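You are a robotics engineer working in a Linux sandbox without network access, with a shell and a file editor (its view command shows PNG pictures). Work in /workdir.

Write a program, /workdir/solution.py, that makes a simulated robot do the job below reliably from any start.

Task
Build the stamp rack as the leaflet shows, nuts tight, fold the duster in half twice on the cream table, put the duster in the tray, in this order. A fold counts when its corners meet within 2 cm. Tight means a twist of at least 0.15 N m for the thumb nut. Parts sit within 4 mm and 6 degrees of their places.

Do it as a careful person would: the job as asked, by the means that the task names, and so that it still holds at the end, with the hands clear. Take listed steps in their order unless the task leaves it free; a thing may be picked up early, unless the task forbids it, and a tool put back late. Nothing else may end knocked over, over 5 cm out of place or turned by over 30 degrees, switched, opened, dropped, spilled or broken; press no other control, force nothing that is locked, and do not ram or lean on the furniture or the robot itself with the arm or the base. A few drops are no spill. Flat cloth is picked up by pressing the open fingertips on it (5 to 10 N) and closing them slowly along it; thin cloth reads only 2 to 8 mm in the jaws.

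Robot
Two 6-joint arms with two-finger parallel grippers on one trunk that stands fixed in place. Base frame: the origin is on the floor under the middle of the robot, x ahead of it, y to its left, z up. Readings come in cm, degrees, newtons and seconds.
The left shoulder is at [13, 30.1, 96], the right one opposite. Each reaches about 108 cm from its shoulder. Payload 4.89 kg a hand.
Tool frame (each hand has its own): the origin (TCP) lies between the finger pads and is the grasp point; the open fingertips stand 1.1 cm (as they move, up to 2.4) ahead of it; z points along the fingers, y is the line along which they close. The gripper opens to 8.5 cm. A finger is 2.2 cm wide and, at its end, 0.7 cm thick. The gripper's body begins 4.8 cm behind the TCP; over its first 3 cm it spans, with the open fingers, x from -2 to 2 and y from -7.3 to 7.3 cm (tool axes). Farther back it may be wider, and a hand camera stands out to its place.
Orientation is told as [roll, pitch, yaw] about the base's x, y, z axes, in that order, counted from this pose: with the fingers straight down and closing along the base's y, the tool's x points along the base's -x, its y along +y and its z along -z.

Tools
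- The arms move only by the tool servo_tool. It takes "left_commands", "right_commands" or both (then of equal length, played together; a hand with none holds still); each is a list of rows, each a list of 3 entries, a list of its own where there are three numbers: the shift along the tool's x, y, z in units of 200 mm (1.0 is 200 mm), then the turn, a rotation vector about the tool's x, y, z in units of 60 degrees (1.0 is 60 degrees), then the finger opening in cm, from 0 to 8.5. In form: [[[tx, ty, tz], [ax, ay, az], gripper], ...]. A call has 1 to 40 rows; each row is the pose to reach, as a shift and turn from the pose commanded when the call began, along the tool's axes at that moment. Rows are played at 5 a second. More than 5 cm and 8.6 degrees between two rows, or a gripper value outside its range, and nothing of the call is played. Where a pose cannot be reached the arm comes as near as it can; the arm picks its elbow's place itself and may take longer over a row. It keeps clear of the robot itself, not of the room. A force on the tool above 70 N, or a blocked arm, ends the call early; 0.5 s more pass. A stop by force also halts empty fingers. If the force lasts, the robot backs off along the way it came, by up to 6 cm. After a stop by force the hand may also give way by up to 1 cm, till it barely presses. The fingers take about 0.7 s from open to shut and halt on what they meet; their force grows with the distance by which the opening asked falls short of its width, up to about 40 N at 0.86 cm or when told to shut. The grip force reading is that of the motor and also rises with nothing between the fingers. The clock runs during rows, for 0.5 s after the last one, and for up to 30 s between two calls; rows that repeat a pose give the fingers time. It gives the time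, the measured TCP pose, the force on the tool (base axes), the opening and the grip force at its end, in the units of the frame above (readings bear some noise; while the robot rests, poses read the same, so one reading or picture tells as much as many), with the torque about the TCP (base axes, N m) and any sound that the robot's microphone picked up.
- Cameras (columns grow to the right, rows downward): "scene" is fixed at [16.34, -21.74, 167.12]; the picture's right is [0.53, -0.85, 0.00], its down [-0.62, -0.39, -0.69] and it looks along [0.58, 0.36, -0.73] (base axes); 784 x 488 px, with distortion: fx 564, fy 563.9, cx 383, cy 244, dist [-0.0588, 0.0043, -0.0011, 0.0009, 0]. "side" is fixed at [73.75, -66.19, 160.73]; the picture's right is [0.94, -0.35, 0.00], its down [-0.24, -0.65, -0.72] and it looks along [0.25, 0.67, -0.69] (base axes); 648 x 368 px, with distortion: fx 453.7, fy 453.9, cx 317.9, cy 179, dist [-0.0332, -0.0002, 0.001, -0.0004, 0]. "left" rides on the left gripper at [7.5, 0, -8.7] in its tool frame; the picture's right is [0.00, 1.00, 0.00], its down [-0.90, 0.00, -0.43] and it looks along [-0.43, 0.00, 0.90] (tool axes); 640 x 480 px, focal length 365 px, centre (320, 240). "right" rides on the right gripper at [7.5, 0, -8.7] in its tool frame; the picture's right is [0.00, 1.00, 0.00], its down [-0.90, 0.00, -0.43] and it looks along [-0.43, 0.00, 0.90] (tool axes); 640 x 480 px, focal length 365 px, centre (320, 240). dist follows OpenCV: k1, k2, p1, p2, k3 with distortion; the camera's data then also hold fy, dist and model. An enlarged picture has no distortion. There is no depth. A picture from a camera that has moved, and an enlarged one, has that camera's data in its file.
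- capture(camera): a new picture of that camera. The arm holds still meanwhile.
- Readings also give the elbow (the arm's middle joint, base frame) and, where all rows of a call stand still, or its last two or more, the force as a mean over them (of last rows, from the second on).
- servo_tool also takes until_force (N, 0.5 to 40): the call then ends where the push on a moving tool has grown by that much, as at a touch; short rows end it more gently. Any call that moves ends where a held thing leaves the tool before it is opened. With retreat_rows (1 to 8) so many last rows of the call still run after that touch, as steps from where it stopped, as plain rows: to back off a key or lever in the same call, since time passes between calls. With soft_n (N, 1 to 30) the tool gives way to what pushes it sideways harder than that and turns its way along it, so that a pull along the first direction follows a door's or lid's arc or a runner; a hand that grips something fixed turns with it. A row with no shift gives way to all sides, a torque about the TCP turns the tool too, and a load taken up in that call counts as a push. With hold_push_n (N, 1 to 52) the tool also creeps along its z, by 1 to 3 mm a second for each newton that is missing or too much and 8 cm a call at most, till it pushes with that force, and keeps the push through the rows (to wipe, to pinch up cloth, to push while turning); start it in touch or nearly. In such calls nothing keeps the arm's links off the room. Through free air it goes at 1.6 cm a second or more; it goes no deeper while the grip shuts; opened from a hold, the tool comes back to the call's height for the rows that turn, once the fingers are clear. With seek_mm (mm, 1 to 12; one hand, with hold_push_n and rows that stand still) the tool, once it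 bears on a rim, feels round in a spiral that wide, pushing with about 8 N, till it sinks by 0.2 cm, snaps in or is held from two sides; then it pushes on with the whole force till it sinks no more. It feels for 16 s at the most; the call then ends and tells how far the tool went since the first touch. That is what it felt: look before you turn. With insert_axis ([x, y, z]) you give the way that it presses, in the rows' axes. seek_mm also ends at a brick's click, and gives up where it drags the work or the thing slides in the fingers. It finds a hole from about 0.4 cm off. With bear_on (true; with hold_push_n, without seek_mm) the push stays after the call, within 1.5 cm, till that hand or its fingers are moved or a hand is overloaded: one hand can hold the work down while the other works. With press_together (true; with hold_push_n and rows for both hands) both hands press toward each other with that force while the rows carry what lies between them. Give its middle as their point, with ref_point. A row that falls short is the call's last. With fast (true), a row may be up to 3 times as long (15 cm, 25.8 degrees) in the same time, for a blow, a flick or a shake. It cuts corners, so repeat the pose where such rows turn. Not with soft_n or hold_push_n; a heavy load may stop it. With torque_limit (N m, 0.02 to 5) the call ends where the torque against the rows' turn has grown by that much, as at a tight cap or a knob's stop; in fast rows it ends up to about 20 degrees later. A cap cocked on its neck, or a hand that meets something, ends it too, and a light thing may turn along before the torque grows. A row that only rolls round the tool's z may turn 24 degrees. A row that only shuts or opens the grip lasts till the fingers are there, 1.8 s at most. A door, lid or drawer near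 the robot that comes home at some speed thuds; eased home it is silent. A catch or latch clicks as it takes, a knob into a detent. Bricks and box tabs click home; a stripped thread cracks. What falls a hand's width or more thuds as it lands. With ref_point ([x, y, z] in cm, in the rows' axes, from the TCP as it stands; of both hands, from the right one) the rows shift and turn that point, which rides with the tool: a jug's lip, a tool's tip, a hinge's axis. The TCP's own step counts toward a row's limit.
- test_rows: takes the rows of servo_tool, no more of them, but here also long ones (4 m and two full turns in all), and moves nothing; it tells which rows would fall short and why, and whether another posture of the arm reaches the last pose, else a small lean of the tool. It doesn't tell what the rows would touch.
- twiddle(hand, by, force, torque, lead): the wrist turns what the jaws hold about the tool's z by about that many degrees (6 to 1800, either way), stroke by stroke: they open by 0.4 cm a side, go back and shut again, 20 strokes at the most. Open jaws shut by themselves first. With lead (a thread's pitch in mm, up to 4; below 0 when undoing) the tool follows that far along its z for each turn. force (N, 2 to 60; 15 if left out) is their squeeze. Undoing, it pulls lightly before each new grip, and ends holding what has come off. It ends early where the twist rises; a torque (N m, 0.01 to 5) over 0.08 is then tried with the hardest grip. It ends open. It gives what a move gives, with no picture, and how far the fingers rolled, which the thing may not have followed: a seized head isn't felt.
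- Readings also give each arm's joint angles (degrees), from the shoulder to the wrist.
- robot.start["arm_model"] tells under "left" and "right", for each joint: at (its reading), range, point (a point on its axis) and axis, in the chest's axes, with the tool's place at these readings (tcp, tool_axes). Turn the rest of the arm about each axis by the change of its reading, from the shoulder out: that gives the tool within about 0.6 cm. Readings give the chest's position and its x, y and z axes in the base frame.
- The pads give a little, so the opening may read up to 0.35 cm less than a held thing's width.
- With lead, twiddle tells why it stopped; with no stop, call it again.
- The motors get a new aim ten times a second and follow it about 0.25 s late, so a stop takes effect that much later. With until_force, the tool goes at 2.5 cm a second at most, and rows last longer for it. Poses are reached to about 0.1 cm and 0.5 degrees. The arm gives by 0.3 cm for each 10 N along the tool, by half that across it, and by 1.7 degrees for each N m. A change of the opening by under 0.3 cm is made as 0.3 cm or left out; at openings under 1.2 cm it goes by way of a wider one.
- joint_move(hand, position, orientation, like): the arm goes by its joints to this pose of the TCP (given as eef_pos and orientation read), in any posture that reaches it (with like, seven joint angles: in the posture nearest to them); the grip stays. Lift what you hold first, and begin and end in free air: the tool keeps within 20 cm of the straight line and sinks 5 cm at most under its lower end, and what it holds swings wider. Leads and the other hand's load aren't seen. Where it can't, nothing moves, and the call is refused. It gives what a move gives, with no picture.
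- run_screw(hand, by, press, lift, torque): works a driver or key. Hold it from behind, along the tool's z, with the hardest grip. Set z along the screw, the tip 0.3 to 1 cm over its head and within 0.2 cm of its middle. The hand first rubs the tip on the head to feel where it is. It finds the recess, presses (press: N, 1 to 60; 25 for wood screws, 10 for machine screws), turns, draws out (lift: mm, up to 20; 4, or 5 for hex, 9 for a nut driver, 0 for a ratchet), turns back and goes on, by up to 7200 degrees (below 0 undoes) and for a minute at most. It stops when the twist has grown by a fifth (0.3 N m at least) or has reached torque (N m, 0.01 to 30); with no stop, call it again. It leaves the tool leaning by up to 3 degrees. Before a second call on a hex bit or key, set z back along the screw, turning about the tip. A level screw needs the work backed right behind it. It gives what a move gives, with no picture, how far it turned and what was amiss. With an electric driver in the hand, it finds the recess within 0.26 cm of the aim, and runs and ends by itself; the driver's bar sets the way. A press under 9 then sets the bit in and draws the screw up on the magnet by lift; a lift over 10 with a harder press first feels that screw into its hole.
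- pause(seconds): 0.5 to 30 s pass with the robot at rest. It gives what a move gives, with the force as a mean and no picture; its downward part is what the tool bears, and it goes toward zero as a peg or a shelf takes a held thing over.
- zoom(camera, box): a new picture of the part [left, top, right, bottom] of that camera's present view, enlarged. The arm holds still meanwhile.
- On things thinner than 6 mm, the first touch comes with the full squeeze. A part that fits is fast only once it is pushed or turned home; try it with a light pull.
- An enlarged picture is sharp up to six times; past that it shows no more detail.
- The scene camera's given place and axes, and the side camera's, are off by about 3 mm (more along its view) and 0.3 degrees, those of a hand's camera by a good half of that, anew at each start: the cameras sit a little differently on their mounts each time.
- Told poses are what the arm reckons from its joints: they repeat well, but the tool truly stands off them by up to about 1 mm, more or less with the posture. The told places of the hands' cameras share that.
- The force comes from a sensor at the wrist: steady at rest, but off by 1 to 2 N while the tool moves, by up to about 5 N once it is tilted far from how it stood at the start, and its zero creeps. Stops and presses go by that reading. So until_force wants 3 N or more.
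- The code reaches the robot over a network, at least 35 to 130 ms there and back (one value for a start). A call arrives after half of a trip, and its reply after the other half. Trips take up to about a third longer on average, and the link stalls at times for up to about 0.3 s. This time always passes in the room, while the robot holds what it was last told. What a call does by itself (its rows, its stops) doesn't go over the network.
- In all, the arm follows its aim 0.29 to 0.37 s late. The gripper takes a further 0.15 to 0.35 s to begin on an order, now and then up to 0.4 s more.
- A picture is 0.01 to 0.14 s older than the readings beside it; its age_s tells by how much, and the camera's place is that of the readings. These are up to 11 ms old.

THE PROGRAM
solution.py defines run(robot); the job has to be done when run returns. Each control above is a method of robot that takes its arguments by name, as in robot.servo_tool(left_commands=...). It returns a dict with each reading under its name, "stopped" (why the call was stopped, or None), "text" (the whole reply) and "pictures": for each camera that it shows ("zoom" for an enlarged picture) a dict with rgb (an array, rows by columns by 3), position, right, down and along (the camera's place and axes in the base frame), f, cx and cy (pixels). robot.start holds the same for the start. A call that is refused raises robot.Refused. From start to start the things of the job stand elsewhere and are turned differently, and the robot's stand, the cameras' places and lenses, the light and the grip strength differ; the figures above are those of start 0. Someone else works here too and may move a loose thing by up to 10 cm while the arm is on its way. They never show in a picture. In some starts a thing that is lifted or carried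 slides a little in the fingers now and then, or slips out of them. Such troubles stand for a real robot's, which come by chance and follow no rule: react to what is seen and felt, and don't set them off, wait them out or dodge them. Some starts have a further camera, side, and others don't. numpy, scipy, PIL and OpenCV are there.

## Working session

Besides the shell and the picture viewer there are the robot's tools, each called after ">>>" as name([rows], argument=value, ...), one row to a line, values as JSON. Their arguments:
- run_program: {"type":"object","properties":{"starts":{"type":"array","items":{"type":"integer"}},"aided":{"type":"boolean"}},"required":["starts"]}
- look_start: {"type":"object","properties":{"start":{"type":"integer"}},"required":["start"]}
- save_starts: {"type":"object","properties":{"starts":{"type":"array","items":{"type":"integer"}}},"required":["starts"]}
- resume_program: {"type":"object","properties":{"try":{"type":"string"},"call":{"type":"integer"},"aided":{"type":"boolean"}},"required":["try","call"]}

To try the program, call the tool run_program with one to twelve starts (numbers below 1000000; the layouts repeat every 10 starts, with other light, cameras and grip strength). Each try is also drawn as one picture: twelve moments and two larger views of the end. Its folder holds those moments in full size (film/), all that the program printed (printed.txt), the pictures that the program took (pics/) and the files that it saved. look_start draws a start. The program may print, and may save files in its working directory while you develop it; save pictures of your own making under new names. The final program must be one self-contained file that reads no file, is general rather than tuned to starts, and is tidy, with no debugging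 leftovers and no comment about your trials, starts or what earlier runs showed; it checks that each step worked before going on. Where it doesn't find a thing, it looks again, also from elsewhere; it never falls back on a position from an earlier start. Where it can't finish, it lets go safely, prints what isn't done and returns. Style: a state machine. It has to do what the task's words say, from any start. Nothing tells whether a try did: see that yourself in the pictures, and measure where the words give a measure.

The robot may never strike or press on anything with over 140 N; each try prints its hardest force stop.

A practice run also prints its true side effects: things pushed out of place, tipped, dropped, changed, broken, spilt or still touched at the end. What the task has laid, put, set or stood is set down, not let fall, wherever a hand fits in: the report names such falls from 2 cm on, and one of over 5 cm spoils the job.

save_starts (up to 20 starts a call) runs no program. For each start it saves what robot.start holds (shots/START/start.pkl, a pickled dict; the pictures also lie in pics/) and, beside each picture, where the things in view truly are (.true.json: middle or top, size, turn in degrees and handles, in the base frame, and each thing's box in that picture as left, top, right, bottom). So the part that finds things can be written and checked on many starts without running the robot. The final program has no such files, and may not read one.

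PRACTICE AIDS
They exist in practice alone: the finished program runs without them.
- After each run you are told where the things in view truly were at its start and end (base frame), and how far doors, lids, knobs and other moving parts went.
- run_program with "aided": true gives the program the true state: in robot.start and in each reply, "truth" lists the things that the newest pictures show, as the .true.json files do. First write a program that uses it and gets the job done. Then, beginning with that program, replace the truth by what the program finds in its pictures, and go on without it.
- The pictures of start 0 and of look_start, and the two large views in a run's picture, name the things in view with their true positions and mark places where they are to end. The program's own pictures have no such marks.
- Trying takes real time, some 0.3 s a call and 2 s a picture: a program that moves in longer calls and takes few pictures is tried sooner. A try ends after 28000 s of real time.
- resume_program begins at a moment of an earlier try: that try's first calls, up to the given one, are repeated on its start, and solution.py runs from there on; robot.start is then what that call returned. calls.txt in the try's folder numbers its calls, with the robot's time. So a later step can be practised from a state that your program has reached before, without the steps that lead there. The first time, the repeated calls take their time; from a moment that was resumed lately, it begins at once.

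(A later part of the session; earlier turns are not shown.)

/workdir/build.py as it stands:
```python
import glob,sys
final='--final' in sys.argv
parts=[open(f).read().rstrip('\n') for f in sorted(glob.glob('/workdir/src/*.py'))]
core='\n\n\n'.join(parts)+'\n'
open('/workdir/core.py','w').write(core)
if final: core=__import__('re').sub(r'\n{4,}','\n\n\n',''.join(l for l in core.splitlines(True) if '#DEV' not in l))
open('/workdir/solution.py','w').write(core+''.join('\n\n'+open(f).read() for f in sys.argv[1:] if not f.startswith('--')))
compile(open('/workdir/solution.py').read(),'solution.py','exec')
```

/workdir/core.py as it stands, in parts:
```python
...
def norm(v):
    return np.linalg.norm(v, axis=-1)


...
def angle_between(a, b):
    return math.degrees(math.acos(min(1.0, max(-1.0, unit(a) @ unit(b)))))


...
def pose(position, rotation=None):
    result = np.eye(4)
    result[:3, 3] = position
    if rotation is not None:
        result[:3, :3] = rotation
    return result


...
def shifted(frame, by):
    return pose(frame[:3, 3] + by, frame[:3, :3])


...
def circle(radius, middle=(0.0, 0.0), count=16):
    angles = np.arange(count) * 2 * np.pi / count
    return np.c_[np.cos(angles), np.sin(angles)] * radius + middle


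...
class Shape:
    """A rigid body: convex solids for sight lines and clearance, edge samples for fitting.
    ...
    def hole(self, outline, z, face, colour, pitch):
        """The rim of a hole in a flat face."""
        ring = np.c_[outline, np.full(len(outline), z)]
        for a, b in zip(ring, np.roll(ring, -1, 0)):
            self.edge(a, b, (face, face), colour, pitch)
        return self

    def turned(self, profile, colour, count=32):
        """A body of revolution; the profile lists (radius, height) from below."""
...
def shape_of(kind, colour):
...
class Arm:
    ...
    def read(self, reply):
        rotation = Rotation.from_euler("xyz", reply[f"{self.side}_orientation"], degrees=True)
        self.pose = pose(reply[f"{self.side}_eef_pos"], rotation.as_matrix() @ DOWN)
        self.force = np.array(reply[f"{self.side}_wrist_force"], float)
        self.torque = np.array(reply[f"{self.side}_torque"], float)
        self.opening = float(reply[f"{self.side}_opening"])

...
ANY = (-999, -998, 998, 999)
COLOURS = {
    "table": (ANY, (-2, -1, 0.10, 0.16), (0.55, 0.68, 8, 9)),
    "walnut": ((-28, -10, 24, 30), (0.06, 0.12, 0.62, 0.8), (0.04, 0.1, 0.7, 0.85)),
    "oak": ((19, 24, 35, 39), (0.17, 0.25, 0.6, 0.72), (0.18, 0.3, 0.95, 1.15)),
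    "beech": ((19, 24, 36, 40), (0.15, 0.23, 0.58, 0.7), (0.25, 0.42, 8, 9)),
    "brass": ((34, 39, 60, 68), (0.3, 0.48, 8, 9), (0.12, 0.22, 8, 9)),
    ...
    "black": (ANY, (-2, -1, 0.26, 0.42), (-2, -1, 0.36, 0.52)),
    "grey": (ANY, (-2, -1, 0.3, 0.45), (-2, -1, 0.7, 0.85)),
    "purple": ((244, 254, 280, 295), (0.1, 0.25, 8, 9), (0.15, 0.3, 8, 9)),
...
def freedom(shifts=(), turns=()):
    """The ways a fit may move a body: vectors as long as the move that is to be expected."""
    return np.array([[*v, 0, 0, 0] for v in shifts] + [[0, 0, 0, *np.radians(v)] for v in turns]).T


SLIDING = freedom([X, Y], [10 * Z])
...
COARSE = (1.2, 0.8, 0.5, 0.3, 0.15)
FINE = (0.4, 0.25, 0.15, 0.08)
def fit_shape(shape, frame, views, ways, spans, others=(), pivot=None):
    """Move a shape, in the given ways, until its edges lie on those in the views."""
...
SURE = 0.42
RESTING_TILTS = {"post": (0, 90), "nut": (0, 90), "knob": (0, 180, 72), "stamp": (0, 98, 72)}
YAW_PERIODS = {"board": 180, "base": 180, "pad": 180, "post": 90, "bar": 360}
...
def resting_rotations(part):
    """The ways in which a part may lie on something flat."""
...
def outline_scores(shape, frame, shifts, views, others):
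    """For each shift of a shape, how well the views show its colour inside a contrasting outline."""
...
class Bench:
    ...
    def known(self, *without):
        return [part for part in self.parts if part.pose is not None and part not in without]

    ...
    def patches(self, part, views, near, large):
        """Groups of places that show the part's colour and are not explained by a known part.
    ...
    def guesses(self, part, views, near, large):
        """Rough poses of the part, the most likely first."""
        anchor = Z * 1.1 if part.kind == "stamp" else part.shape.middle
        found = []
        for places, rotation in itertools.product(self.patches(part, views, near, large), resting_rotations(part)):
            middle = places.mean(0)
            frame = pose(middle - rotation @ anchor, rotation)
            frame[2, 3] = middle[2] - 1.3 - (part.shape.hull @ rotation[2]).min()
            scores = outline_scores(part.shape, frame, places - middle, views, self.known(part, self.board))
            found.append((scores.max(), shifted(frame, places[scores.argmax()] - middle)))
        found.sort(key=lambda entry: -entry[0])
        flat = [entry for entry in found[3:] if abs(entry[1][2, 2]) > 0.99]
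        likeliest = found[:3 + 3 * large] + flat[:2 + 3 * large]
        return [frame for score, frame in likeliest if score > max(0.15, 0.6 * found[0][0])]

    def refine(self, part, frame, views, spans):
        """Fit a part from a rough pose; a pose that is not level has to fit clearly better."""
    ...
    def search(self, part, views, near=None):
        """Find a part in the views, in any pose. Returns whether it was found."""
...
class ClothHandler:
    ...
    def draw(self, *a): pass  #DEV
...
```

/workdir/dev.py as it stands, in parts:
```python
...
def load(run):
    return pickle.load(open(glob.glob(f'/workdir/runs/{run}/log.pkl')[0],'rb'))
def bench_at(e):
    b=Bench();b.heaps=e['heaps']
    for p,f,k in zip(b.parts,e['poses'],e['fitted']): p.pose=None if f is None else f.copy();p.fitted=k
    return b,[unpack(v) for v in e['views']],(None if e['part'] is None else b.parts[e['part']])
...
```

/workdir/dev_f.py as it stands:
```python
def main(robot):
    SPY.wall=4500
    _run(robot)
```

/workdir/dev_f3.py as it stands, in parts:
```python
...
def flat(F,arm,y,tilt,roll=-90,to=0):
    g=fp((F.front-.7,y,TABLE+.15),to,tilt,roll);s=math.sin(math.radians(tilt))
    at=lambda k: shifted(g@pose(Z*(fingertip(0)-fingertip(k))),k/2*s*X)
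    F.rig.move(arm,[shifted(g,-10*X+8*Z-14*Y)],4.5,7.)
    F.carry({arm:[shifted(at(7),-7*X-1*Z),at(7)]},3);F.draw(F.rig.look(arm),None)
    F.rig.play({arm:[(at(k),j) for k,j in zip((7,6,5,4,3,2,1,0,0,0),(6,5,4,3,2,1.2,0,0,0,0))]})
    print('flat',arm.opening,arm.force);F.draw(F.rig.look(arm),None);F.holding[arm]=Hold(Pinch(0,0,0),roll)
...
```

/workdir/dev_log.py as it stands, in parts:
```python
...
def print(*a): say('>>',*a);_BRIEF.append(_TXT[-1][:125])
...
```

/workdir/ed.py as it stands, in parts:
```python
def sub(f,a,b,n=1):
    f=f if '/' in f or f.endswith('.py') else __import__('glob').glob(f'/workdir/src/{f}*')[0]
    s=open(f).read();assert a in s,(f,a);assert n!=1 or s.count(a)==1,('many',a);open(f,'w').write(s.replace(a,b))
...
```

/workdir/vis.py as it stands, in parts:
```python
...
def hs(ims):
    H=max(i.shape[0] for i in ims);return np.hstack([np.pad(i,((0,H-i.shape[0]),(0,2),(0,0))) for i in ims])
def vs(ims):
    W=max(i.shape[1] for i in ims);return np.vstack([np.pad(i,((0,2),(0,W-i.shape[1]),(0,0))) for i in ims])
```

View /workdir/tmp/a.png

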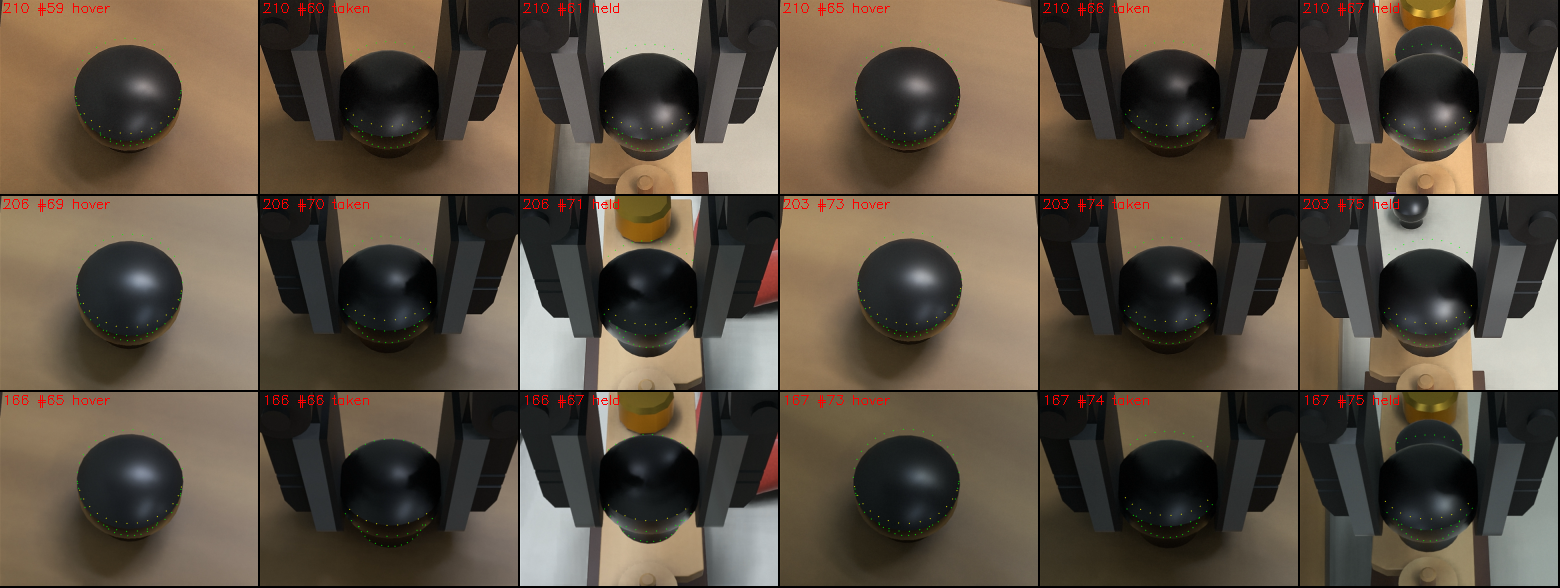

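```bash
cd /workdir && export PYTHONPATH=$PYTHONPATH:/workdir && python3 - <<'E'
import glob,re,numpy as np,collections
np.set_printoptions(precision=2,suppress=True)
for kind in ('knob','nut'):
  d=collections.defaultdict(list)
  for f in sorted(glob.glob('runs/0[4-7]*/log.txt')):
    cur={}
    for l in open(f):
        m=re.search(r'#\d+ (inspect|hover|taken|held) %s \[(.*)\] err \[(.*)\] tilt (\d+)/(\d+)'%kind,l)
        t=re.search(r'take %s yaw (\d+)'%kind,l)
        if m and int(m.group(5))<3:
            cur[m.group(1)]=np.array(m.group(3).split(),float)[:2];
            if m.group(1)=='inspect': z=float(m.group(2).split()[2])
            if m.group(1)=='taken' and len(cur)>=3:
                for k in ('inspect','hover','taken'): d[k,z>75.5].append(cur[k])
                cur={}
  for k,v in sorted(d.items(),key=lambda e:e[0][::-1]): v=np.array(v);print(kind,k,len(v),v.mean(0),v.std(0),np.abs(v).max(0))
E
cat > tmp/kn.py <<'E'
from dev import *
import re,core,sys
from multiprocessing import Pool
def work(f):
    T=open(f).read();r=f.split('/')[1];out=[]
    ms=re.findall(r'#(\d+) inspect knob \[(.*)\] err \[(.*)\] tilt (\d+)/(\d+)',T)
    if not ms: return out
    L=load(r)
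    for n,p,e,a,b in ms:
        e=np.array(e.split(),float)
        if norm(e)>2: continue
        B,views,part=bench_at(L[int(n)]);m=part.middle;part.pose=None;t=time.time()
        ok=B.search(part,views,m)
        out.append((r,n,int(a),int(b),round(part.tilt) if ok else None,round(part.score,2),round(time.time()-t,1)))
    return out
if __name__=='__main__':
    core.RESTING_TILTS['knob']=eval(sys.argv[1])
    R=sum(Pool(8).map(work,sorted(glob.glob('runs/0[4-7]*/log.txt'))),[])
    print(len(R),np.mean([r[-1] for r in R]))
    for r in R:
        if r[4] is None or abs(r[4]-r[3])>8: print(r)
    for lo,hi in ((0,3),(60,80),(85,95),(120,150),(170,181)): print(lo,np.percentile([r[5] for r in R if lo<=r[3]<hi],[0,10,50]))
E
python3 build.py dev_log.py dev_c.py dev_f.py; nproc; time python3 tmp/kn.py "(0,180,68,90,136)"
```

```text
knob ('hover', False) 109 [0.02 0.01] [0.06 0.06] [0.28 0.14]
knob ('inspect', False) 109 [-0.    0.01] [0.06 0.07] [0.21 0.2 ]
knob ('taken', False) 109 [0.02 0.01] [0.06 0.07] [0.26 0.19]
knob ('hover', True) 63 [0.06 0.03] [0.07 0.05] [0.22 0.16]
knob ('inspect', True) 63 [-0.02  0.  ] [0.06 0.07] [0.16 0.18]
knob ('taken', True) 63 [0.08 0.03] [0.08 0.07] [0.26 0.18]
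2
234 1.1106837606837607
('040_start125', '8', 73, 90, 0, np.float64(0.44), 0.6)
('040_start125', '81', 78, 90, 0, np.float64(0.46), 1.5)
('043_start154', '88', 0, 135, 0, np.float64(0.49), 1.8)
('043_start154', '105', 180, 180, None, np.float64(0.29), 1.5)
('043_start158', '91', 72, 90, 70, np.float64(0.47), 1.4)
('047_start166', '86', 180, 180, 69, np.float64(0.32), 1.7)
('071_start205', '81', 81, 90, 133, np.float64(0.54), 0.3)
('071_start208', '82', 74, 90, 70, np.float64(0.53), 1.3)
('071_start211', '93', 72, 90, 68, np.float64(0.44), 0.6)
0 [0.52 0.57 0.68]
60 [0.48 0.58 0.65]
85 [0.44 0.46 0.63]
120 [0.49 0.49 0.49]
170 [0.29 0.33 0.54]Traceback (most recent call last):
  File "<stdin>", line 14, in <module>
KeyError: 'inspect'

real	0m40.493s
user	1m15.187s
sys	0m1.367s
```

```bash
cd /workdir && export PYTHONPATH=$PYTHONPATH:/workdir && cat > tmp/kn2.py <<'E'
from dev import *
import core
core.RESTING_TILTS['knob']=(0,180,68,90,136)
ims=[]
for r,n,tt in [('040_start125',8,90),('040_start125',81,90),('043_start154',88,135),('043_start154',105,180),('043_start158',91,90),('047_start166',86,180),('071_start205',81,90),('071_start208',82,90),('071_start211',93,90),('071_start215',75,90)]:
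    B,views,part=bench_at(load(r)[n]);m=part.middle;part.pose=None;res=[]
    for places,rotation in itertools.product(B.patches(part,views,m,False),resting_rotations(part)):
        middle=places.mean(0);frame=pose(middle-rotation@part.shape.middle,rotation);frame[2,3]=middle[2]-1.3-(part.shape.hull@rotation[2]).min()
        sc=outline_scores(part.shape,frame,places-middle,views,B.known(part,B.board));g=shifted(frame,places[sc.argmax()]-middle)
        fit=B.refine(part,g,views,COARSE[1:]);res.append((fit.score,sc.max(),angle_between(rotation[:,2],Z),angle_between(fit.pose[:3,2],Z),fit.pose))
    order=sorted([x[1] for x in res],reverse=True);res.sort(key=lambda x:-x[0])
    print(r,n,tt,len(res),[f'{a:.2f} r{order.index(b)} {c:.0f}>{d:.0f}' for a,b,c,d,_ in res[:5]])
    for v in views:
        im=draw(v,[(part.shape,res[0][-1])],crop=(m,5,150));cv2.putText(im,f'{r[-3:]} {n}',(2,12),0,.4,(0,0,255));ims.append(im)
cv2.imwrite('tmp/a.png',vs([hs(ims[i:i+10]) for i in range(0,len(ims),10)]))
E
time python3 tmp/kn2.py
```

```text
040_start125 8 90 32 ['0.60 r4 90>90', '0.60 r12 90>90', '0.51 r3 136>132', '0.51 r7 136>132', '0.48 r11 68>69']
040_start125 81 90 32 ['0.61 r12 90>90', '0.58 r4 90>91', '0.53 r6 136>132', '0.51 r13 68>70', '0.51 r3 136>132']
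043_start154 88 135 32 ['0.67 r9 136>135', '0.49 r21 0>0', '0.48 r2 136>140', '0.47 r13 90>90', '0.47 r29 136>134']
043_start154 105 180 32 ['0.29 r14 0>0', '0.29 r0 68>66', '0.28 r1 136>137', '0.28 r29 136>134', '0.27 r24 90>90']
043_start158 91 90 32 ['0.49 r3 90>90', '0.47 r0 68>70', '0.44 r19 0>0', '0.43 r10 136>133', '0.42 r1 136>136']
047_start166 86 180 32 ['0.34 r13 90>91', '0.33 r12 68>67', '0.33 r11 90>88', '0.32 r1 68>69', '0.31 r5 68>69']
071_start205 81 90 32 ['0.69 r4 90>91', '0.59 r8 90>91', '0.54 r2 136>133', '0.51 r6 68>70', '0.51 r1 136>133']
071_start208 82 90 32 ['0.69 r3 90>91', '0.53 r0 68>70', '0.49 r5 136>136', '0.48 r21 0>0', '0.46 r10 136>135']
071_start211 93 90 32 ['0.53 r4 68>66', '0.47 r16 90>91', '0.44 r6 68>69', '0.44 r1 68>68', '0.43 r2 180>180']
071_start215 75 90 32 ['0.67 r0 90>91', '0.60 r7 90>91', '0.51 r1 136>132', '0.51 r6 136>132', '0.49 r18 68>69']
real	0m10.973s
user	0m10.775s
sys	0m0.128s
```

View /workdir/tmp/a.png

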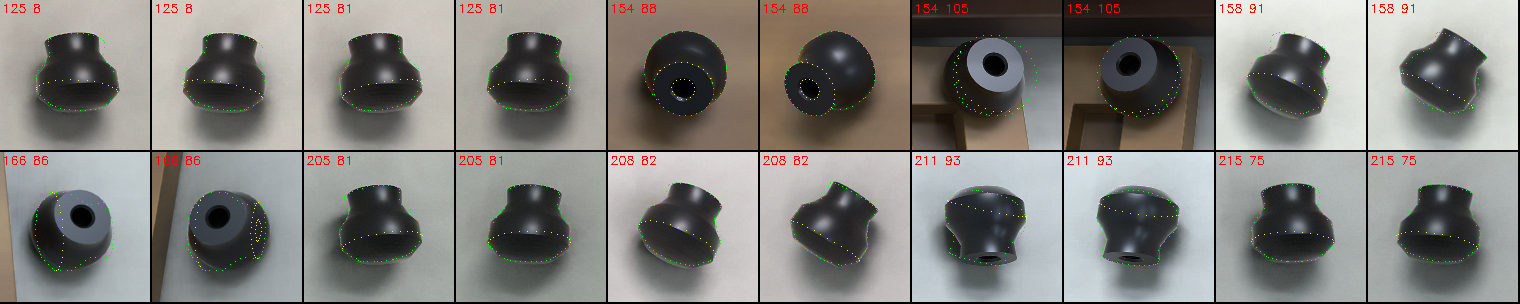

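```bash
cd /workdir && export PYTHONPATH=$PYTHONPATH:/workdir && sed -n 20,196p src/15_shapes.py; cat dev_log.py | head -70
```

```text
    def block(self, outline, low, high):
        return self.solid(np.array([(x, y, z) for x, y in outline for z in (low, high)]))

    def edge(self, a, b, normals, colour, pitch, sharp=True):
        for share in stations(norm(b - a), pitch):
            self.samples.append((a + share * (b - a), unit(b - a), *normals, sharp, colour))

    def walls(self, outline, low, high, colour, pitch):
        """The edges of an upright prism over an anticlockwise outline."""
        ring = np.c_[outline, np.zeros(len(outline))]
        for a, b, c in zip(ring, np.roll(ring, -1, 0), np.roll(ring, -2, 0)):
            out, following = unit(cross(b - a, Z)), unit(cross(c - b, Z))
            self.edge(a + high * Z, b + high * Z, (out, Z), colour, pitch)
            self.edge(a + low * Z, b + low * Z, (out, -Z), colour, pitch)
            bend = cross(out, following)[2]
            if bend > 0:
                self.edge(b + low * Z, b + high * Z, (out, following), colour, pitch, bend > 0.5)
        return self

    def box(self, depth, width, height, colour, pitch):
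        outline = rectangle(depth, width)
        return self.block(outline, 0, height).walls(outline, 0, height, colour, pitch)

    def hole(self, outline, z, face, colour, pitch):
        """The rim of a hole in a flat face."""
        ring = np.c_[outline, np.full(len(outline), z)]
        for a, b in zip(ring, np.roll(ring, -1, 0)):
            self.edge(a, b, (face, face), colour, pitch)
        return self

    def turned(self, profile, colour, count=32):
        """A body of revolution; the profile lists (radius, height) from below."""
        spokes = np.c_[circle(1.0, count=2 * count), np.zeros(2 * count)]
        slopes = [(0.0, -1.0)]
        slopes += [unit([z1 - z0, r0 - r1]) for (r0, z0), (r1, z1) in zip(profile, profile[1:])]
        slopes += [(0.0, 1.0)]
        for (radius, z), below, above in zip(profile, slopes, slopes[1:]):
            bend = below[0] * above[1] - below[1] * above[0]
            for out in spokes[::2 if radius > 0.7 else 4] if bend > 0 else ():
                normals = [s[0] * out + s[1] * Z for s in (below, above)]
                self.samples.append((radius * out + z * Z, cross(Z, out), *normals, bend > 0.6, colour))
        for (r0, z0), (r1, z1), slope in zip(profile, profile[1:], slopes[1:]):
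            self.solid(np.r_[spokes[::4] * r0 + z0 * Z, spokes[::4] * r1 + z1 * Z])
            for k in range(0, 2 * count, 2):
                normals = [slope[0] * spokes[k + side] + slope[1] * Z for side in (-1, 1)]
                self.edge(spokes[k] * r0 + z0 * Z, spokes[k] * r1 + z1 * Z, normals, colour, 0.22, False)
        return self

    def finish(self):
        columns = (np.array(column) for column in zip(*self.samples))
        self.points, self.tangents, self.first, self.second, self.sharp, self.colours = columns
        cloud = np.concatenate(self.cloud)
        self.middle = (cloud.min(0) + cloud.max(0)) / 2
        cloud = cloud[np.argsort(-norm(cloud - self.middle))]
        self.radius = norm(cloud[0] - self.middle)
        self.hull = cloud[ConvexHull(cloud).vertices]
        self.cloud = cloud[np.unique(np.floor(cloud / 0.45 + 0.5), axis=0, return_index=True)[1]]
        self.core = 0.75 * self.cloud[::len(self.cloud) // 60 + 1] + 0.25 * self.middle
        return self

    def depth(self, points):
        """How far inside the body each point is (below zero: outside)."""
        return -np.min([(points @ s[:, :3].T + s[:, 3]).max(1) for s in self.solids], axis=0)

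    def hides(self, points, eye, grow):
        """Whether the body, grown by a margin, lies between each point and the eye."""
        hidden = np.zeros(len(points), bool)
        for planes in self.solids:
            start = points @ planes[:, :3].T + planes[:, 3] - grow
            rate = (eye - points) @ planes[:, :3].T
            rate[np.abs(rate) < 1e-9] = 1e-9
            enter = np.where(rate < 0, -start / rate, 0).max(1)
            leave = np.where(rate > 0, -start / rate, 1).min(1)
            hidden |= np.maximum(enter, 0) < np.minimum(leave, 1)
        return hidden


BOARD_TOP = 1.6
BASE_TOP, RECESS_FLOOR, SOCKET_FLOOR, SOCKET_Y = 2.2, 1.6, 0.6, 8.8
POST_TOP, STUD_TOP = 9.8, 11.2
BAR_THICK, BAR_FRONT, BAR_BACK = 0.6, -2.2, 1.8
COLLAR_UNDER, COLLAR_TOP, PEG_TOP = 4.7, 5.0, 5.8
SLOT_Y = {"red": 5.0, "blue": 0.0, "green": -5.0}
TRAY_SIDE, TRAY_RIM = 22.4, 2.0
STUD_PROFILE = [(0.29, POST_TOP), (0.29, STUD_TOP - 0.12), (0.21, STUD_TOP)]


def bar_shape():
    shape = Shape().block([(0.66, -10.2), (0.66, 10.2), (BAR_BACK, -10.2), (BAR_BACK, 10.2)], 0, BAR_THICK)
    flank = [(BAR_FRONT, 0.96), (BAR_FRONT + 0.6, 0.66), (0.66, 0.66)]
    outline = [(BAR_FRONT, -10.2), (BAR_BACK, -10.2), (BAR_BACK, 10.2), (BAR_FRONT, 10.2)]
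    tooth = [(BAR_FRONT, 10.2), (0.66, 10.2)]
    for slot in SLOT_Y.values():
        left, right = ([(x, slot + side * y) for x, y in flank] for side in (1, -1))
        shape.block(tooth + left, 0, BAR_THICK)
        outline += left + right[::-1]
        tooth = right
    shape.block(tooth + [(BAR_FRONT, -10.2), (0.66, -10.2)], 0, BAR_THICK)
    for side in (1, -1):
        shape.hole(circle(0.375, (0, side * SOCKET_Y)), BAR_THICK, Z, "beech", 1.0)
    return shape.walls(outline, 0, BAR_THICK, "beech", 0.5)


def base_shape():
    shape = Shape().box(7.0, 21.0, BASE_TOP, "walnut", 0.7)
    for side in (1, -1):
        shape.hole(rectangle(1.7, 1.7, (0, side * SOCKET_Y)), BASE_TOP, Z, "walnut", 0.3)
    return shape.hole(rectangle(4.76, 7.36), BASE_TOP, Z, "walnut", 0.7)


def board_shape():
    shape = Shape().box(20.0, 24.0, BOARD_TOP, "oak", 1.0)
    for side in (1, -1):
        shape.block(rectangle(5.0, 0.8, (-7.0, 7.0 * side)), BOARD_TOP, BOARD_TOP + 1.0)
    return shape


def tray_shape():
    shape, wall = Shape(), rectangle(0.6, TRAY_SIDE, (TRAY_SIDE / 2 - 0.3, 0))
    for outline in (wall, -wall, wall[:, ::-1], -wall[:, ::-1]):
        shape.block(outline, 0, TRAY_RIM)
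    return shape.walls(rectangle(TRAY_SIDE, TRAY_SIDE), 0, TRAY_RIM, "blue", 1.0)


def stamp_shape(colour):
    shape = Shape().turned([(1.45, 0.0), (1.45, 0.3)], "walnut")
    shape.turned([(1.6, 0.3), (1.6, 1.72), (1.52, 1.8)], colour)
    shape.turned([(0.55, 1.8), (0.55, COLLAR_UNDER)], "beech")
    shape.turned([(0.92, COLLAR_UNDER), (1.1, 4.88), (1.1, COLLAR_TOP)], "beech")
    return shape.turned([(0.3, COLLAR_TOP), (0.3, PEG_TOP - 0.1), (0.22, PEG_TOP)], "beech")


@lru_cache(maxsize=None)
def shape_of(kind, colour):
    knob = [(0.92, 0.0), (0.85, 0.5), (1.3, 1.2), (1.3, 1.7), (0.9, 2.08), (0.45, 2.2)]
    nut = [(1.13, 0.0), (1.23, 0.1), (1.23, 1.2), (1.03, 1.4)]
    makers = {
        "board": board_shape,
        "tray": tray_shape,
        "base": base_shape,
        "pad": lambda: Shape().box(4.6, 7.2, 1.65, colour, 0.35),
        "post": lambda: Shape().box(1.6, 1.6, POST_TOP, colour, 0.3).turned(STUD_PROFILE, "brass"),
        "bar": bar_shape,
        "nut": lambda: Shape().turned(nut, colour).hole(circle(0.36), 0.0, -Z, colour, 1.0),
        "stamp": lambda: stamp_shape(colour),
        "knob": lambda: Shape().turned(knob, colour).hole(circle(0.36), 0.0, -Z, colour, 1.0),
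    }
    return makers[kind]().finish()


class Part:
    """One piece of the kit and what is known about it."""

    def __init__(self, kind, colour):
        self.kind, self.colour = kind, colour
        self.name = f"{colour} stamp" if kind == "stamp" else kind
        self.shape = shape_of(kind, colour)
        self.round = kind in ("nut", "stamp", "knob")
        self.pose = None
        self.fitted = False

    @property
    def middle(self):
        return apply(self.pose, self.shape.middle)

    @property
    def tilt(self):
        return angle_between(self.pose[:3, 2], Z)

    @property
    def yaw(self):
        return bearing(self.pose[:3, 0])

    @property
    def cloud(self):
        return apply(self.pose, self.shape.cloud)
import pickle, traceback, time as _time, builtins as _bi
np.set_printoptions(suppress=True, precision=2, linewidth=200)
NAMES={'base':'stamp rack base','pad':'small ink pad','post':'rack post','bar':'slotted bar','stamp':'round stamp','nut':'thumb nut','knob':'stamp knob'}
class Stop(BaseException): pass
_TXT=[];_BRIEF=[]
class Spy:
    def __init__(s, robot): s.r=robot; s.truth=robot.start.get('truth'); s.clock=robot.start.get('clock',0); s.calls=0; s.pics=0; s.log=[]; s.limit=1e9; s.wall=1e9; s.t0=_time.time()
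    def __getattr__(s, name):
        f=getattr(s.r,name)
        if name not in ('servo_tool','capture','zoom','pause','joint_move','twiddle'): return f
        def g(**k):
            if s.clock>s.limit or _time.time()-s.t0>s.wall: raise Stop()
            o=f(**k); s.calls+=1; s.clock=o.get('clock',s.clock)
            if name in('capture','zoom'): s.truth=o.get('truth'); s.pics+=1
            for l in o['text'].splitlines():
                if 'so far' in l: continue
                if 'heard' in l or 'hand out of' in l or 'left the' in l or '70 N' in l or 'block' in l: say('!!',l[:200])
            return o
        return g
SPY=None
def _fmt(a): return f'{a:.2f}' if isinstance(a,(float,np.floating)) else str(a)
def say(*a): _TXT.append(' '.join([f'[{SPY.calls} {SPY.clock:.0f}s]',*map(_fmt,a)]))
def print(*a): say('>>',*a);_BRIEF.append(_TXT[-1][:125])
def _note(self,label,part,*a): say(label,getattr(part,'name',part),*a)
def _err(p):
    T=[t for t in SPY.truth or [] if t['name']==NAMES.get(p.kind)]
    if not T or p.pose is None: return ''
    t=min(T,key=lambda t:norm(p.middle-t['centre']))
    return f"err {p.middle-t['centre']} tilt {p.tilt:.0f}/{t['tilt']}"+('' if p.kind in('nut','knob') else f" yaw {wrap(p.yaw-90-t['yaw']):.1f}")
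def _pack(v): return dict(jpg=cv2.imencode('.jpg',v.rgb,[1,96,cv2.IMWRITE_JPEG_SAMPLING_FACTOR,cv2.IMWRITE_JPEG_SAMPLING_FACTOR_444])[1].tobytes(),**{k:getattr(v,k) for k in('tool','opening','eye','axes','focal','centre','white')})
def _show(self,label,views,part=None,*a):
    B=self.bench
    SPY.log.append(dict(label=label,call=SPY.calls,views=[_pack(v) for v in views],poses=[None if p.pose is None else p.pose.copy() for p in B.parts],fitted=[p.fitted for p in B.parts],part=None if part is None else B.parts.index(part),truth=SPY.truth,heaps=B.heaps))
    n=len(SPY.log)-1
    if part is None: say(f'#{n}',label,' '.join(f"{p.name}:{'MISSING' if p.pose is None else f'{p.middle.round(1)}/{p.tilt:.0f}'}" for p in B.parts if not p.fitted))
    else: say(f'#{n}',label,part.name,part.middle,_err(part) or f'tilt {part.tilt:.0f}',*a)
Handler.note=_note;Handler.show=_show
_run=run
def main(robot): _run(robot)
def run(robot):
    global SPY
    SPY=Spy(robot)
    try: main(SPY)
    except Stop: print('LIMIT')
    except Exception: _TXT.append(traceback.format_exc());_BRIEF.append(_TXT[-1][-400:])
    pickle.dump(SPY.log,open('log.pkl','wb'))
    print('END real',round(_time.time()-SPY.t0),'pics',SPY.pics)
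    open('log.txt','w').write('\n'.join(_TXT)+'\n')
    _bi.print('\n'.join(_BRIEF[-6:]))
```

```bash
cd /workdir && export PYTHONPATH=$PYTHONPATH:/workdir && cat > tmp/kn3.py <<'E'
from dev import *
import core,copy
core.COLOURS['dark']=(ANY,ANY,(-2,-1,0.3,0.45))
S0=shape_of('knob','black');S1=copy.copy(S0);S1.colours=np.where(S0.points[:,2]<1.25,'dark',S0.colours)
R=[]
for f in sorted(glob.glob('runs/0[4-7]*/log.txt')):
    if 'hover knob' not in open(f).read(): continue
    L=load(f.split('/')[1])
    for i,e in enumerate(L):
        if e['label']=='hover' and e['part'] in(9,10,11) and L[i-1]['label']=='inspect' and L[i+1]['label']=='taken':
            p0=L[i-1]['poses'][e['part']]
            if p0[2,2]<.999: continue
            B,(v,),part=bench_at(e);row=[];ax=v.tool[:3,0]
            v2=bench_at(L[i+1])[1][0]
            for S in (S0,S1):
                fit=fit_shape(S,p0,[v],SLIDING,(0.7,)+FINE,B.known(part));row+=[(fit.pose-p0)[:3,3]@ax,fit.score]
                fit=fit_shape(S,fit.pose,[v2],freedom([.3*X,.3*Y]),FINE[2:],B.known(part));row+=[(fit.pose-p0)[:3,3]@ax,fit.score]
                fit=fit_shape(S,p0,[v],SLIDING,FINE[1:],B.known(part));row+=[(fit.pose-p0)[:3,3]@ax,fit.score]
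                fit=fit_shape(S,fit.pose,[v2],freedom([.3*X,.3*Y]),FINE[2:],B.known(part));row+=[(fit.pose-p0)[:3,3]@ax,fit.score]
            R.append(row)
R=np.array(R);print(len(R));print(np.percentile(R,[0,2,10,50,90,98,100],axis=0))
E
time python3 tmp/kn3.py
```

```text
174
[[-0.26  0.37 -0.35  0.31 -0.17  0.39 -0.2   0.33 -0.17  0.38 -0.22  0.31 -0.17  0.36 -0.22  0.31]
 [-0.24  0.58 -0.32  0.35 -0.12  0.57 -0.15  0.34 -0.12  0.6  -0.15  0.53 -0.12  0.6  -0.15  0.53]
 [-0.16  0.6  -0.15  0.36 -0.07  0.59 -0.11  0.36 -0.07  0.69 -0.09  0.59 -0.07  0.68 -0.09  0.59]
 [-0.03  0.71 -0.04  0.61 -0.03  0.71 -0.03  0.61 -0.02  0.72 -0.03  0.63 -0.02  0.72 -0.03  0.63]
 [ 0.02  0.76  0.02  0.66  0.03  0.76  0.03  0.66  0.03  0.74  0.03  0.65  0.03  0.74  0.03  0.65]
 [ 0.06  0.77  0.07  0.68  0.07  0.77  0.07  0.68  0.07  0.74  0.07  0.67  0.07  0.74  0.07  0.67]
 [ 0.09  0.82  0.12  0.78  0.09  0.82  0.12  0.78  0.09  0.83  0.12  0.8   0.09  0.83  0.12  0.8 ]]
real	0m24.722s
user	0m24.069s
sys	0m0.592s
```

```bash
cd /workdir && export PYTHONPATH=$PYTHONPATH:/workdir && cp -r src tmp/src071 && cp core.py tmp/core071.py && python3 - <<'E'
from ed import *
sub('15',"    def finish(self):",'''    def paint(self, colour, below):
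        """Give the edges under some height another colour."""
        self.samples = [(*s[:-1], colour if s[0][2] < below else s[-1]) for s in self.samples]
        return self

    def finish(self):''')
sub('15',"""        "knob": lambda: Shape().turned(knob, colour).hole(circle(0.36), 0.0, -Z, colour, 1.0),""",
"""        # The knob's glossy underside takes on the hue of what it stands on.
        "knob": lambda: Shape().turned(knob, colour).hole(circle(0.36), 0.0, -Z, colour, 1.0).paint("dark", 1.25),""")
sub('30','''    "grey": (ANY''','''    "dark": (ANY, ANY, (-2, -1, 0.34, 0.5)),
    "grey": (ANY''')
sub('40','"knob": (0, 180, 72)','"knob": (0, 180, 68, 90, 136)')
sub('40',"likeliest = found[:3 + 3 * large] + flat[:2 + 3 * large]","likeliest = found[:count] + flat[:2 + 3 * large]")
sub('40',"        flat = [entry for entry in found[3:]","        count = 3 + 3 * large if near is None else 16\n        flat = [entry for entry in found[count:]")
E
python3 build.py dev_log.py dev_c.py dev_f.py; cat > tmp/kn.py <<'E'
from dev import *
import re,core,sys
from multiprocessing import Pool
def work(f):
    T=open(f).read();r=f.split('/')[1];out=[]
    ms=re.findall(r'#(\d+) inspect (?:\w+ )?(knob|nut|stamp) \[(.*)\] err \[(.*)\] tilt (\d+)/(\d+)',T)
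    if not ms: return out
    L=load(r)
    for n,k,p,e,a,b in ms:
        e=np.array(e.split(),float)
        if norm(e)>2 or (int(b)<3 and int(n)%3): continue
        B,views,part=bench_at(L[int(n)]);m=part.middle;part.pose=None;t=time.time()
        ok=B.search(part,views,m)
        out.append((r,n,k,int(a),int(b),round(part.tilt) if ok else None,round(float(part.score),2),round(time.time()-t,1),round(float(norm(part.middle-m+e)),2) if ok else 9))
    return out
if __name__=='__main__':
    R=sum(Pool(2).map(work,sorted(glob.glob('runs/0[4-7]*/log.txt')),1),[])
    for r in R:
        if r[5] is None or abs(r[5]-r[4])>8 or r[-1]>.3: print(r)
    for k in('knob','nut','stamp'): print(k,len([r for r in R if r[2]==k]),np.percentile([r[6:8] for r in R if r[2]==k],[0,10,50,100],axis=0).T)
E
time python3 tmp/kn.py
```

```text
('043_start154', '88', 'knob', 0, 135, 0, 0.58, 0.6, 0.32)
('043_start154', '105', 'knob', 180, 180, 90, 0.34, 0.7, 0.26)
('043_start158', '33', 'nut', 0, 0, 0, 0.7, 0.3, 0.37)
('043_start158', '76', 'knob', 180, 180, 180, 0.52, 0.5, 0.31)
('043_start158', '88', 'knob', 180, 180, 180, 0.51, 0.7, 0.34)
('047_start164', '95', 'knob', 180, 180, 68, 0.31, 0.6, 0.3)
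('047_start166', '86', 'knob', 180, 180, 70, 0.33, 0.6, 0.42)
('047_start166', '94', 'knob', 180, 180, 67, 0.33, 0.5, 0.3)
('071_start211', '93', 'knob', 72, 90, 66, 0.53, 0.6, 0.23)
knob 115 [[0.31 0.53 0.67 0.75]
 [0.5  0.5  0.6  0.8 ]]
nut 83 [[0.61 0.74 0.79 0.87]
 [0.3  0.3  0.4  0.5 ]]
stamp 95 [[0.42 0.49 0.59 0.79]
 [0.3  0.3  0.4  1.2 ]]
real	1m16.817s
user	2m25.813s
sys	0m0.561s
```

```bash
cd /workdir && export PYTHONPATH=$PYTHONPATH:/workdir && python3 tmp/dr.py 71; for s in 204 208 211 212 213 214; do echo "-- $s"; grep ">> [a-z_]*:" runs/071_start$s/log.txt | cut -c1-130; done; python3 tmp/gp.py 071
```

```text
071_209 n1 - | FL z 0.6>0.6 len 14.4 NLz 0.2 FR z 0.8>0.8 |( 1.5, 0.3) ( 1.3,-0.9) ( 0.9, 0.8) ( 0.5, 0.0) | 0.29 1.2 0.8
071_214 n1 S | FL z 2.5>2.5 len 23.2 NLz 0.2 FR z 0.7>0.3 |( 1.4, 0.4) ( 0.7,-0.4) ( 1.5, 0.7) ( 0.9, 0.1) | 0.29 1.6 1.2
071_204 n1 S | FL z 2.0>1.6 len 24.1 NLz 0.1 FR z 1.7>0.7 |( 1.4, 0.4) ( 0.9,-0.1) ( 1.1, 1.0) ( 0.5, 0.1) | 0.27 1.5 1.3
071_206 n1 S | FL z 0.2>0.2 len 24.5 NLz 0.4 FR z 0.1>0.1 |( 1.1, 0.5) ( 1.0,-0.1) ( 1.1, 0.5) ( 1.0, 0.1) | 0.24 1.1 1.0
071_208 n1 S | FL z 0.3>0.5 len 24.2 NLz 0.3 FR z 0.4>0.3 |( 1.4, 0.2) ( 0.8,-0.1) ( 1.0, 0.6) ( 0.2, 0.1) | 0.23 nan nan
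071_212 n1 S | FL z 2.1>1.4 len 23.8 NLz 0.9 FR z 1.6>0.7 |( 1.1, 1.5) ( 0.6,-0.1) ( 1.4,-0.2) ( 0.4, 0.0) | 0.32 2.1 2.1
071_205 n1 - | FL z 1.3>1.3 len 18.6 NLz 0.1 FR z 2.3>2.3 |( 1.4, 0.2) ( 0.8, 0.1) ( 0.8, 1.4) ( 0.2, 0.1) | 0.31 1.0 1.1
071_208 n1 S | FL z 2.9>2.9 len 22.3 NLz 0.7 FR z 0.1>0.1 |( 1.2, 0.8) ( 0.7, 0.1) ( 0.8, 0.2) ( 0.4, 0.1) | 0.27 2.4 2.1
071_211 n1 S | FL z 1.2>1.2 len 18.0 NLz 0.2 FR z 0.1>0.1 |( 0.5, 0.2) ( 0.5, 0.1) ( 0.9, 0.1) ( 0.4, 0.1) | 0.25 1.4 0.7
071_208 n1 S | FL z 0.3>0.2 len 24.4 NLz 0.1 FR z 0.9>0.4 |( 1.5, 0.2) ( 0.8, 0.2) ( 1.1, 1.4) ( 0.0, 0.9) | 0.27 nan nan
071_210 n1 S | FL z 1.2>0.5 len 24.7 NLz 0.7 FR z 0.9>0.6 |( 1.5, 1.1) ( 0.7, 0.5) ( 0.8, 0.1) ( 0.3, 0.1) | 0.23 0.9 0.7
071_213 n1 S | FL z 1.6>0.6 len 24.2 NLz 0.1 FR z 0.9>0.8 |( 1.3, 0.6) ( 0.7, 0.6) ( 1.3, 0.9) ( 0.6, 0.1) | 0.32 1.3 1.2
-- 204
[204 312s] >> assemble: the nut slipped out of the fingers
[347 550s] >> assemble: the hand cannot get at the nut
[439 677s] >> assemble: the hand cannot get at the nut
[531 805s] >> assemble: the nut is no longer where it was
[585 886s] >> assemble: the left hand stopped on its way (stopped in row 2 (left hand): the held thing left the tool; the commande
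[586 888s] >> regroup: the nut slipped out of the fingers
-- 208
[52 78s] >> assemble: the fingers did not get the pad squarely
[628 1175s] >> fold_twice: the hand stopped on its way (out of reach)
[633 1190s] >> set_duster_down: the hand stopped on its way (out of reach)
[651 1247s] >> lift_duster: the duster is not in the fingers
[755 1485s] >> fold_twice: the hand stopped on its way (out of reach)
[821 1651s] >> catch_corner: the duster is not in the fingers
[877 1781s] >> lift_duster: the duster is not in the fingers
[936 1914s] >> catch_corner: nothing large and red is in sight
-- 211
[113 178s] >> assemble: the post does not go into the base
[383 651s] >> assemble: the knob slipped out of the fingers
[521 857s] >> assemble: the hand cannot get at the knob
[540 879s] >> assemble: the knob is no longer where it was
[566 912s] >> assemble: the knob slipped out of the fingers
[635 1017s] >> lift_duster: the duster is not in the fingers
[687 1125s] >> spread: the duster is not in the fingers
[729 1216s] >> catch_corner: the duster is not in the fingers
-- 212
[431 708s] >> lift_duster: the duster's corner is no longer where it was
[564 996s] >> fold_once: the folded duster is out of shape (37.0 by 12.6 cm)
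-- 213
[33 44s] >> place_base: the fingers did not get the nut squarely
[487 820s] >> catch_corner: the duster does not hang by a corner
-- 214
071_start204 1.5 dz 1.1 1.40 [[0.6, 0.2, 0.4], [0.2, 0.1, 0.1], [0.8, -0.1, 0.1], [0.0, 0.5, 1.2]]
071_start205 1.0 dz 0.6 1.45 [[0.7, 0.6, 0.1], [0.2, 0.0, 0.7], [0.5, 0.0, 0.6], [-0.1, 0.2, 0.5]]
071_start206 1.1 dz 0.6 0.50 [[1.3, -0.2, 0.4], [0.5, -0.1, 0.2], [0.6, -0.4, 0.0], [0.2, 0.0, 0.6]]
071_start208 2.4 dz 1.1 1.55 [[0.6, 0.6, 0.8], [0.6, 0.3, 0.1], [0.3, -0.1, 0.2], [0.0, 2.1, 1.2]]
071_start209 1.2 dz 0.8 1.45 [[0.1, 0.4, 0.2], [0.7, 0.8, 0.4], [0.1, 0.2, 0.9], [0.4, 1.1, 0.1]]
071_start210 0.9 dz 0.6 1.20 [[0.7, 0.3, 0.4], [0.2, -0.1, 0.2], [0.7, 0.1, 0.1], [0.1, 0.3, 0.7]]
071_start211 1.4 dz 0.4 0.90 [[1.1, -0.2, 0.1], [0.1, 0.7, 0.5], [0.8, 0.2, 0.2], [0.6, 0.4, 0.1]]
071_start212 2.1 dz 1.6 1.55 [[0.7, 0.2, 0.9], [0.4, 0.1, -0.1], [1.4, -0.1, 0.0], [0.1, 0.7, 1.5]]
071_start213 1.3 dz 1.2 1.55 [[0.8, 0.4, 1.2], [0.1, 0.6, 0.6], [0.8, 0.6, 0.0], [0.9, 0.2, 1.2]]
071_start214 1.6 dz 1.4 1.40 [[1.1, 0.1, 0.1], [0.5, 0.4, 1.5], [0.2, 0.3, 0.5], [0.5, 0.2, 0.3]]
```

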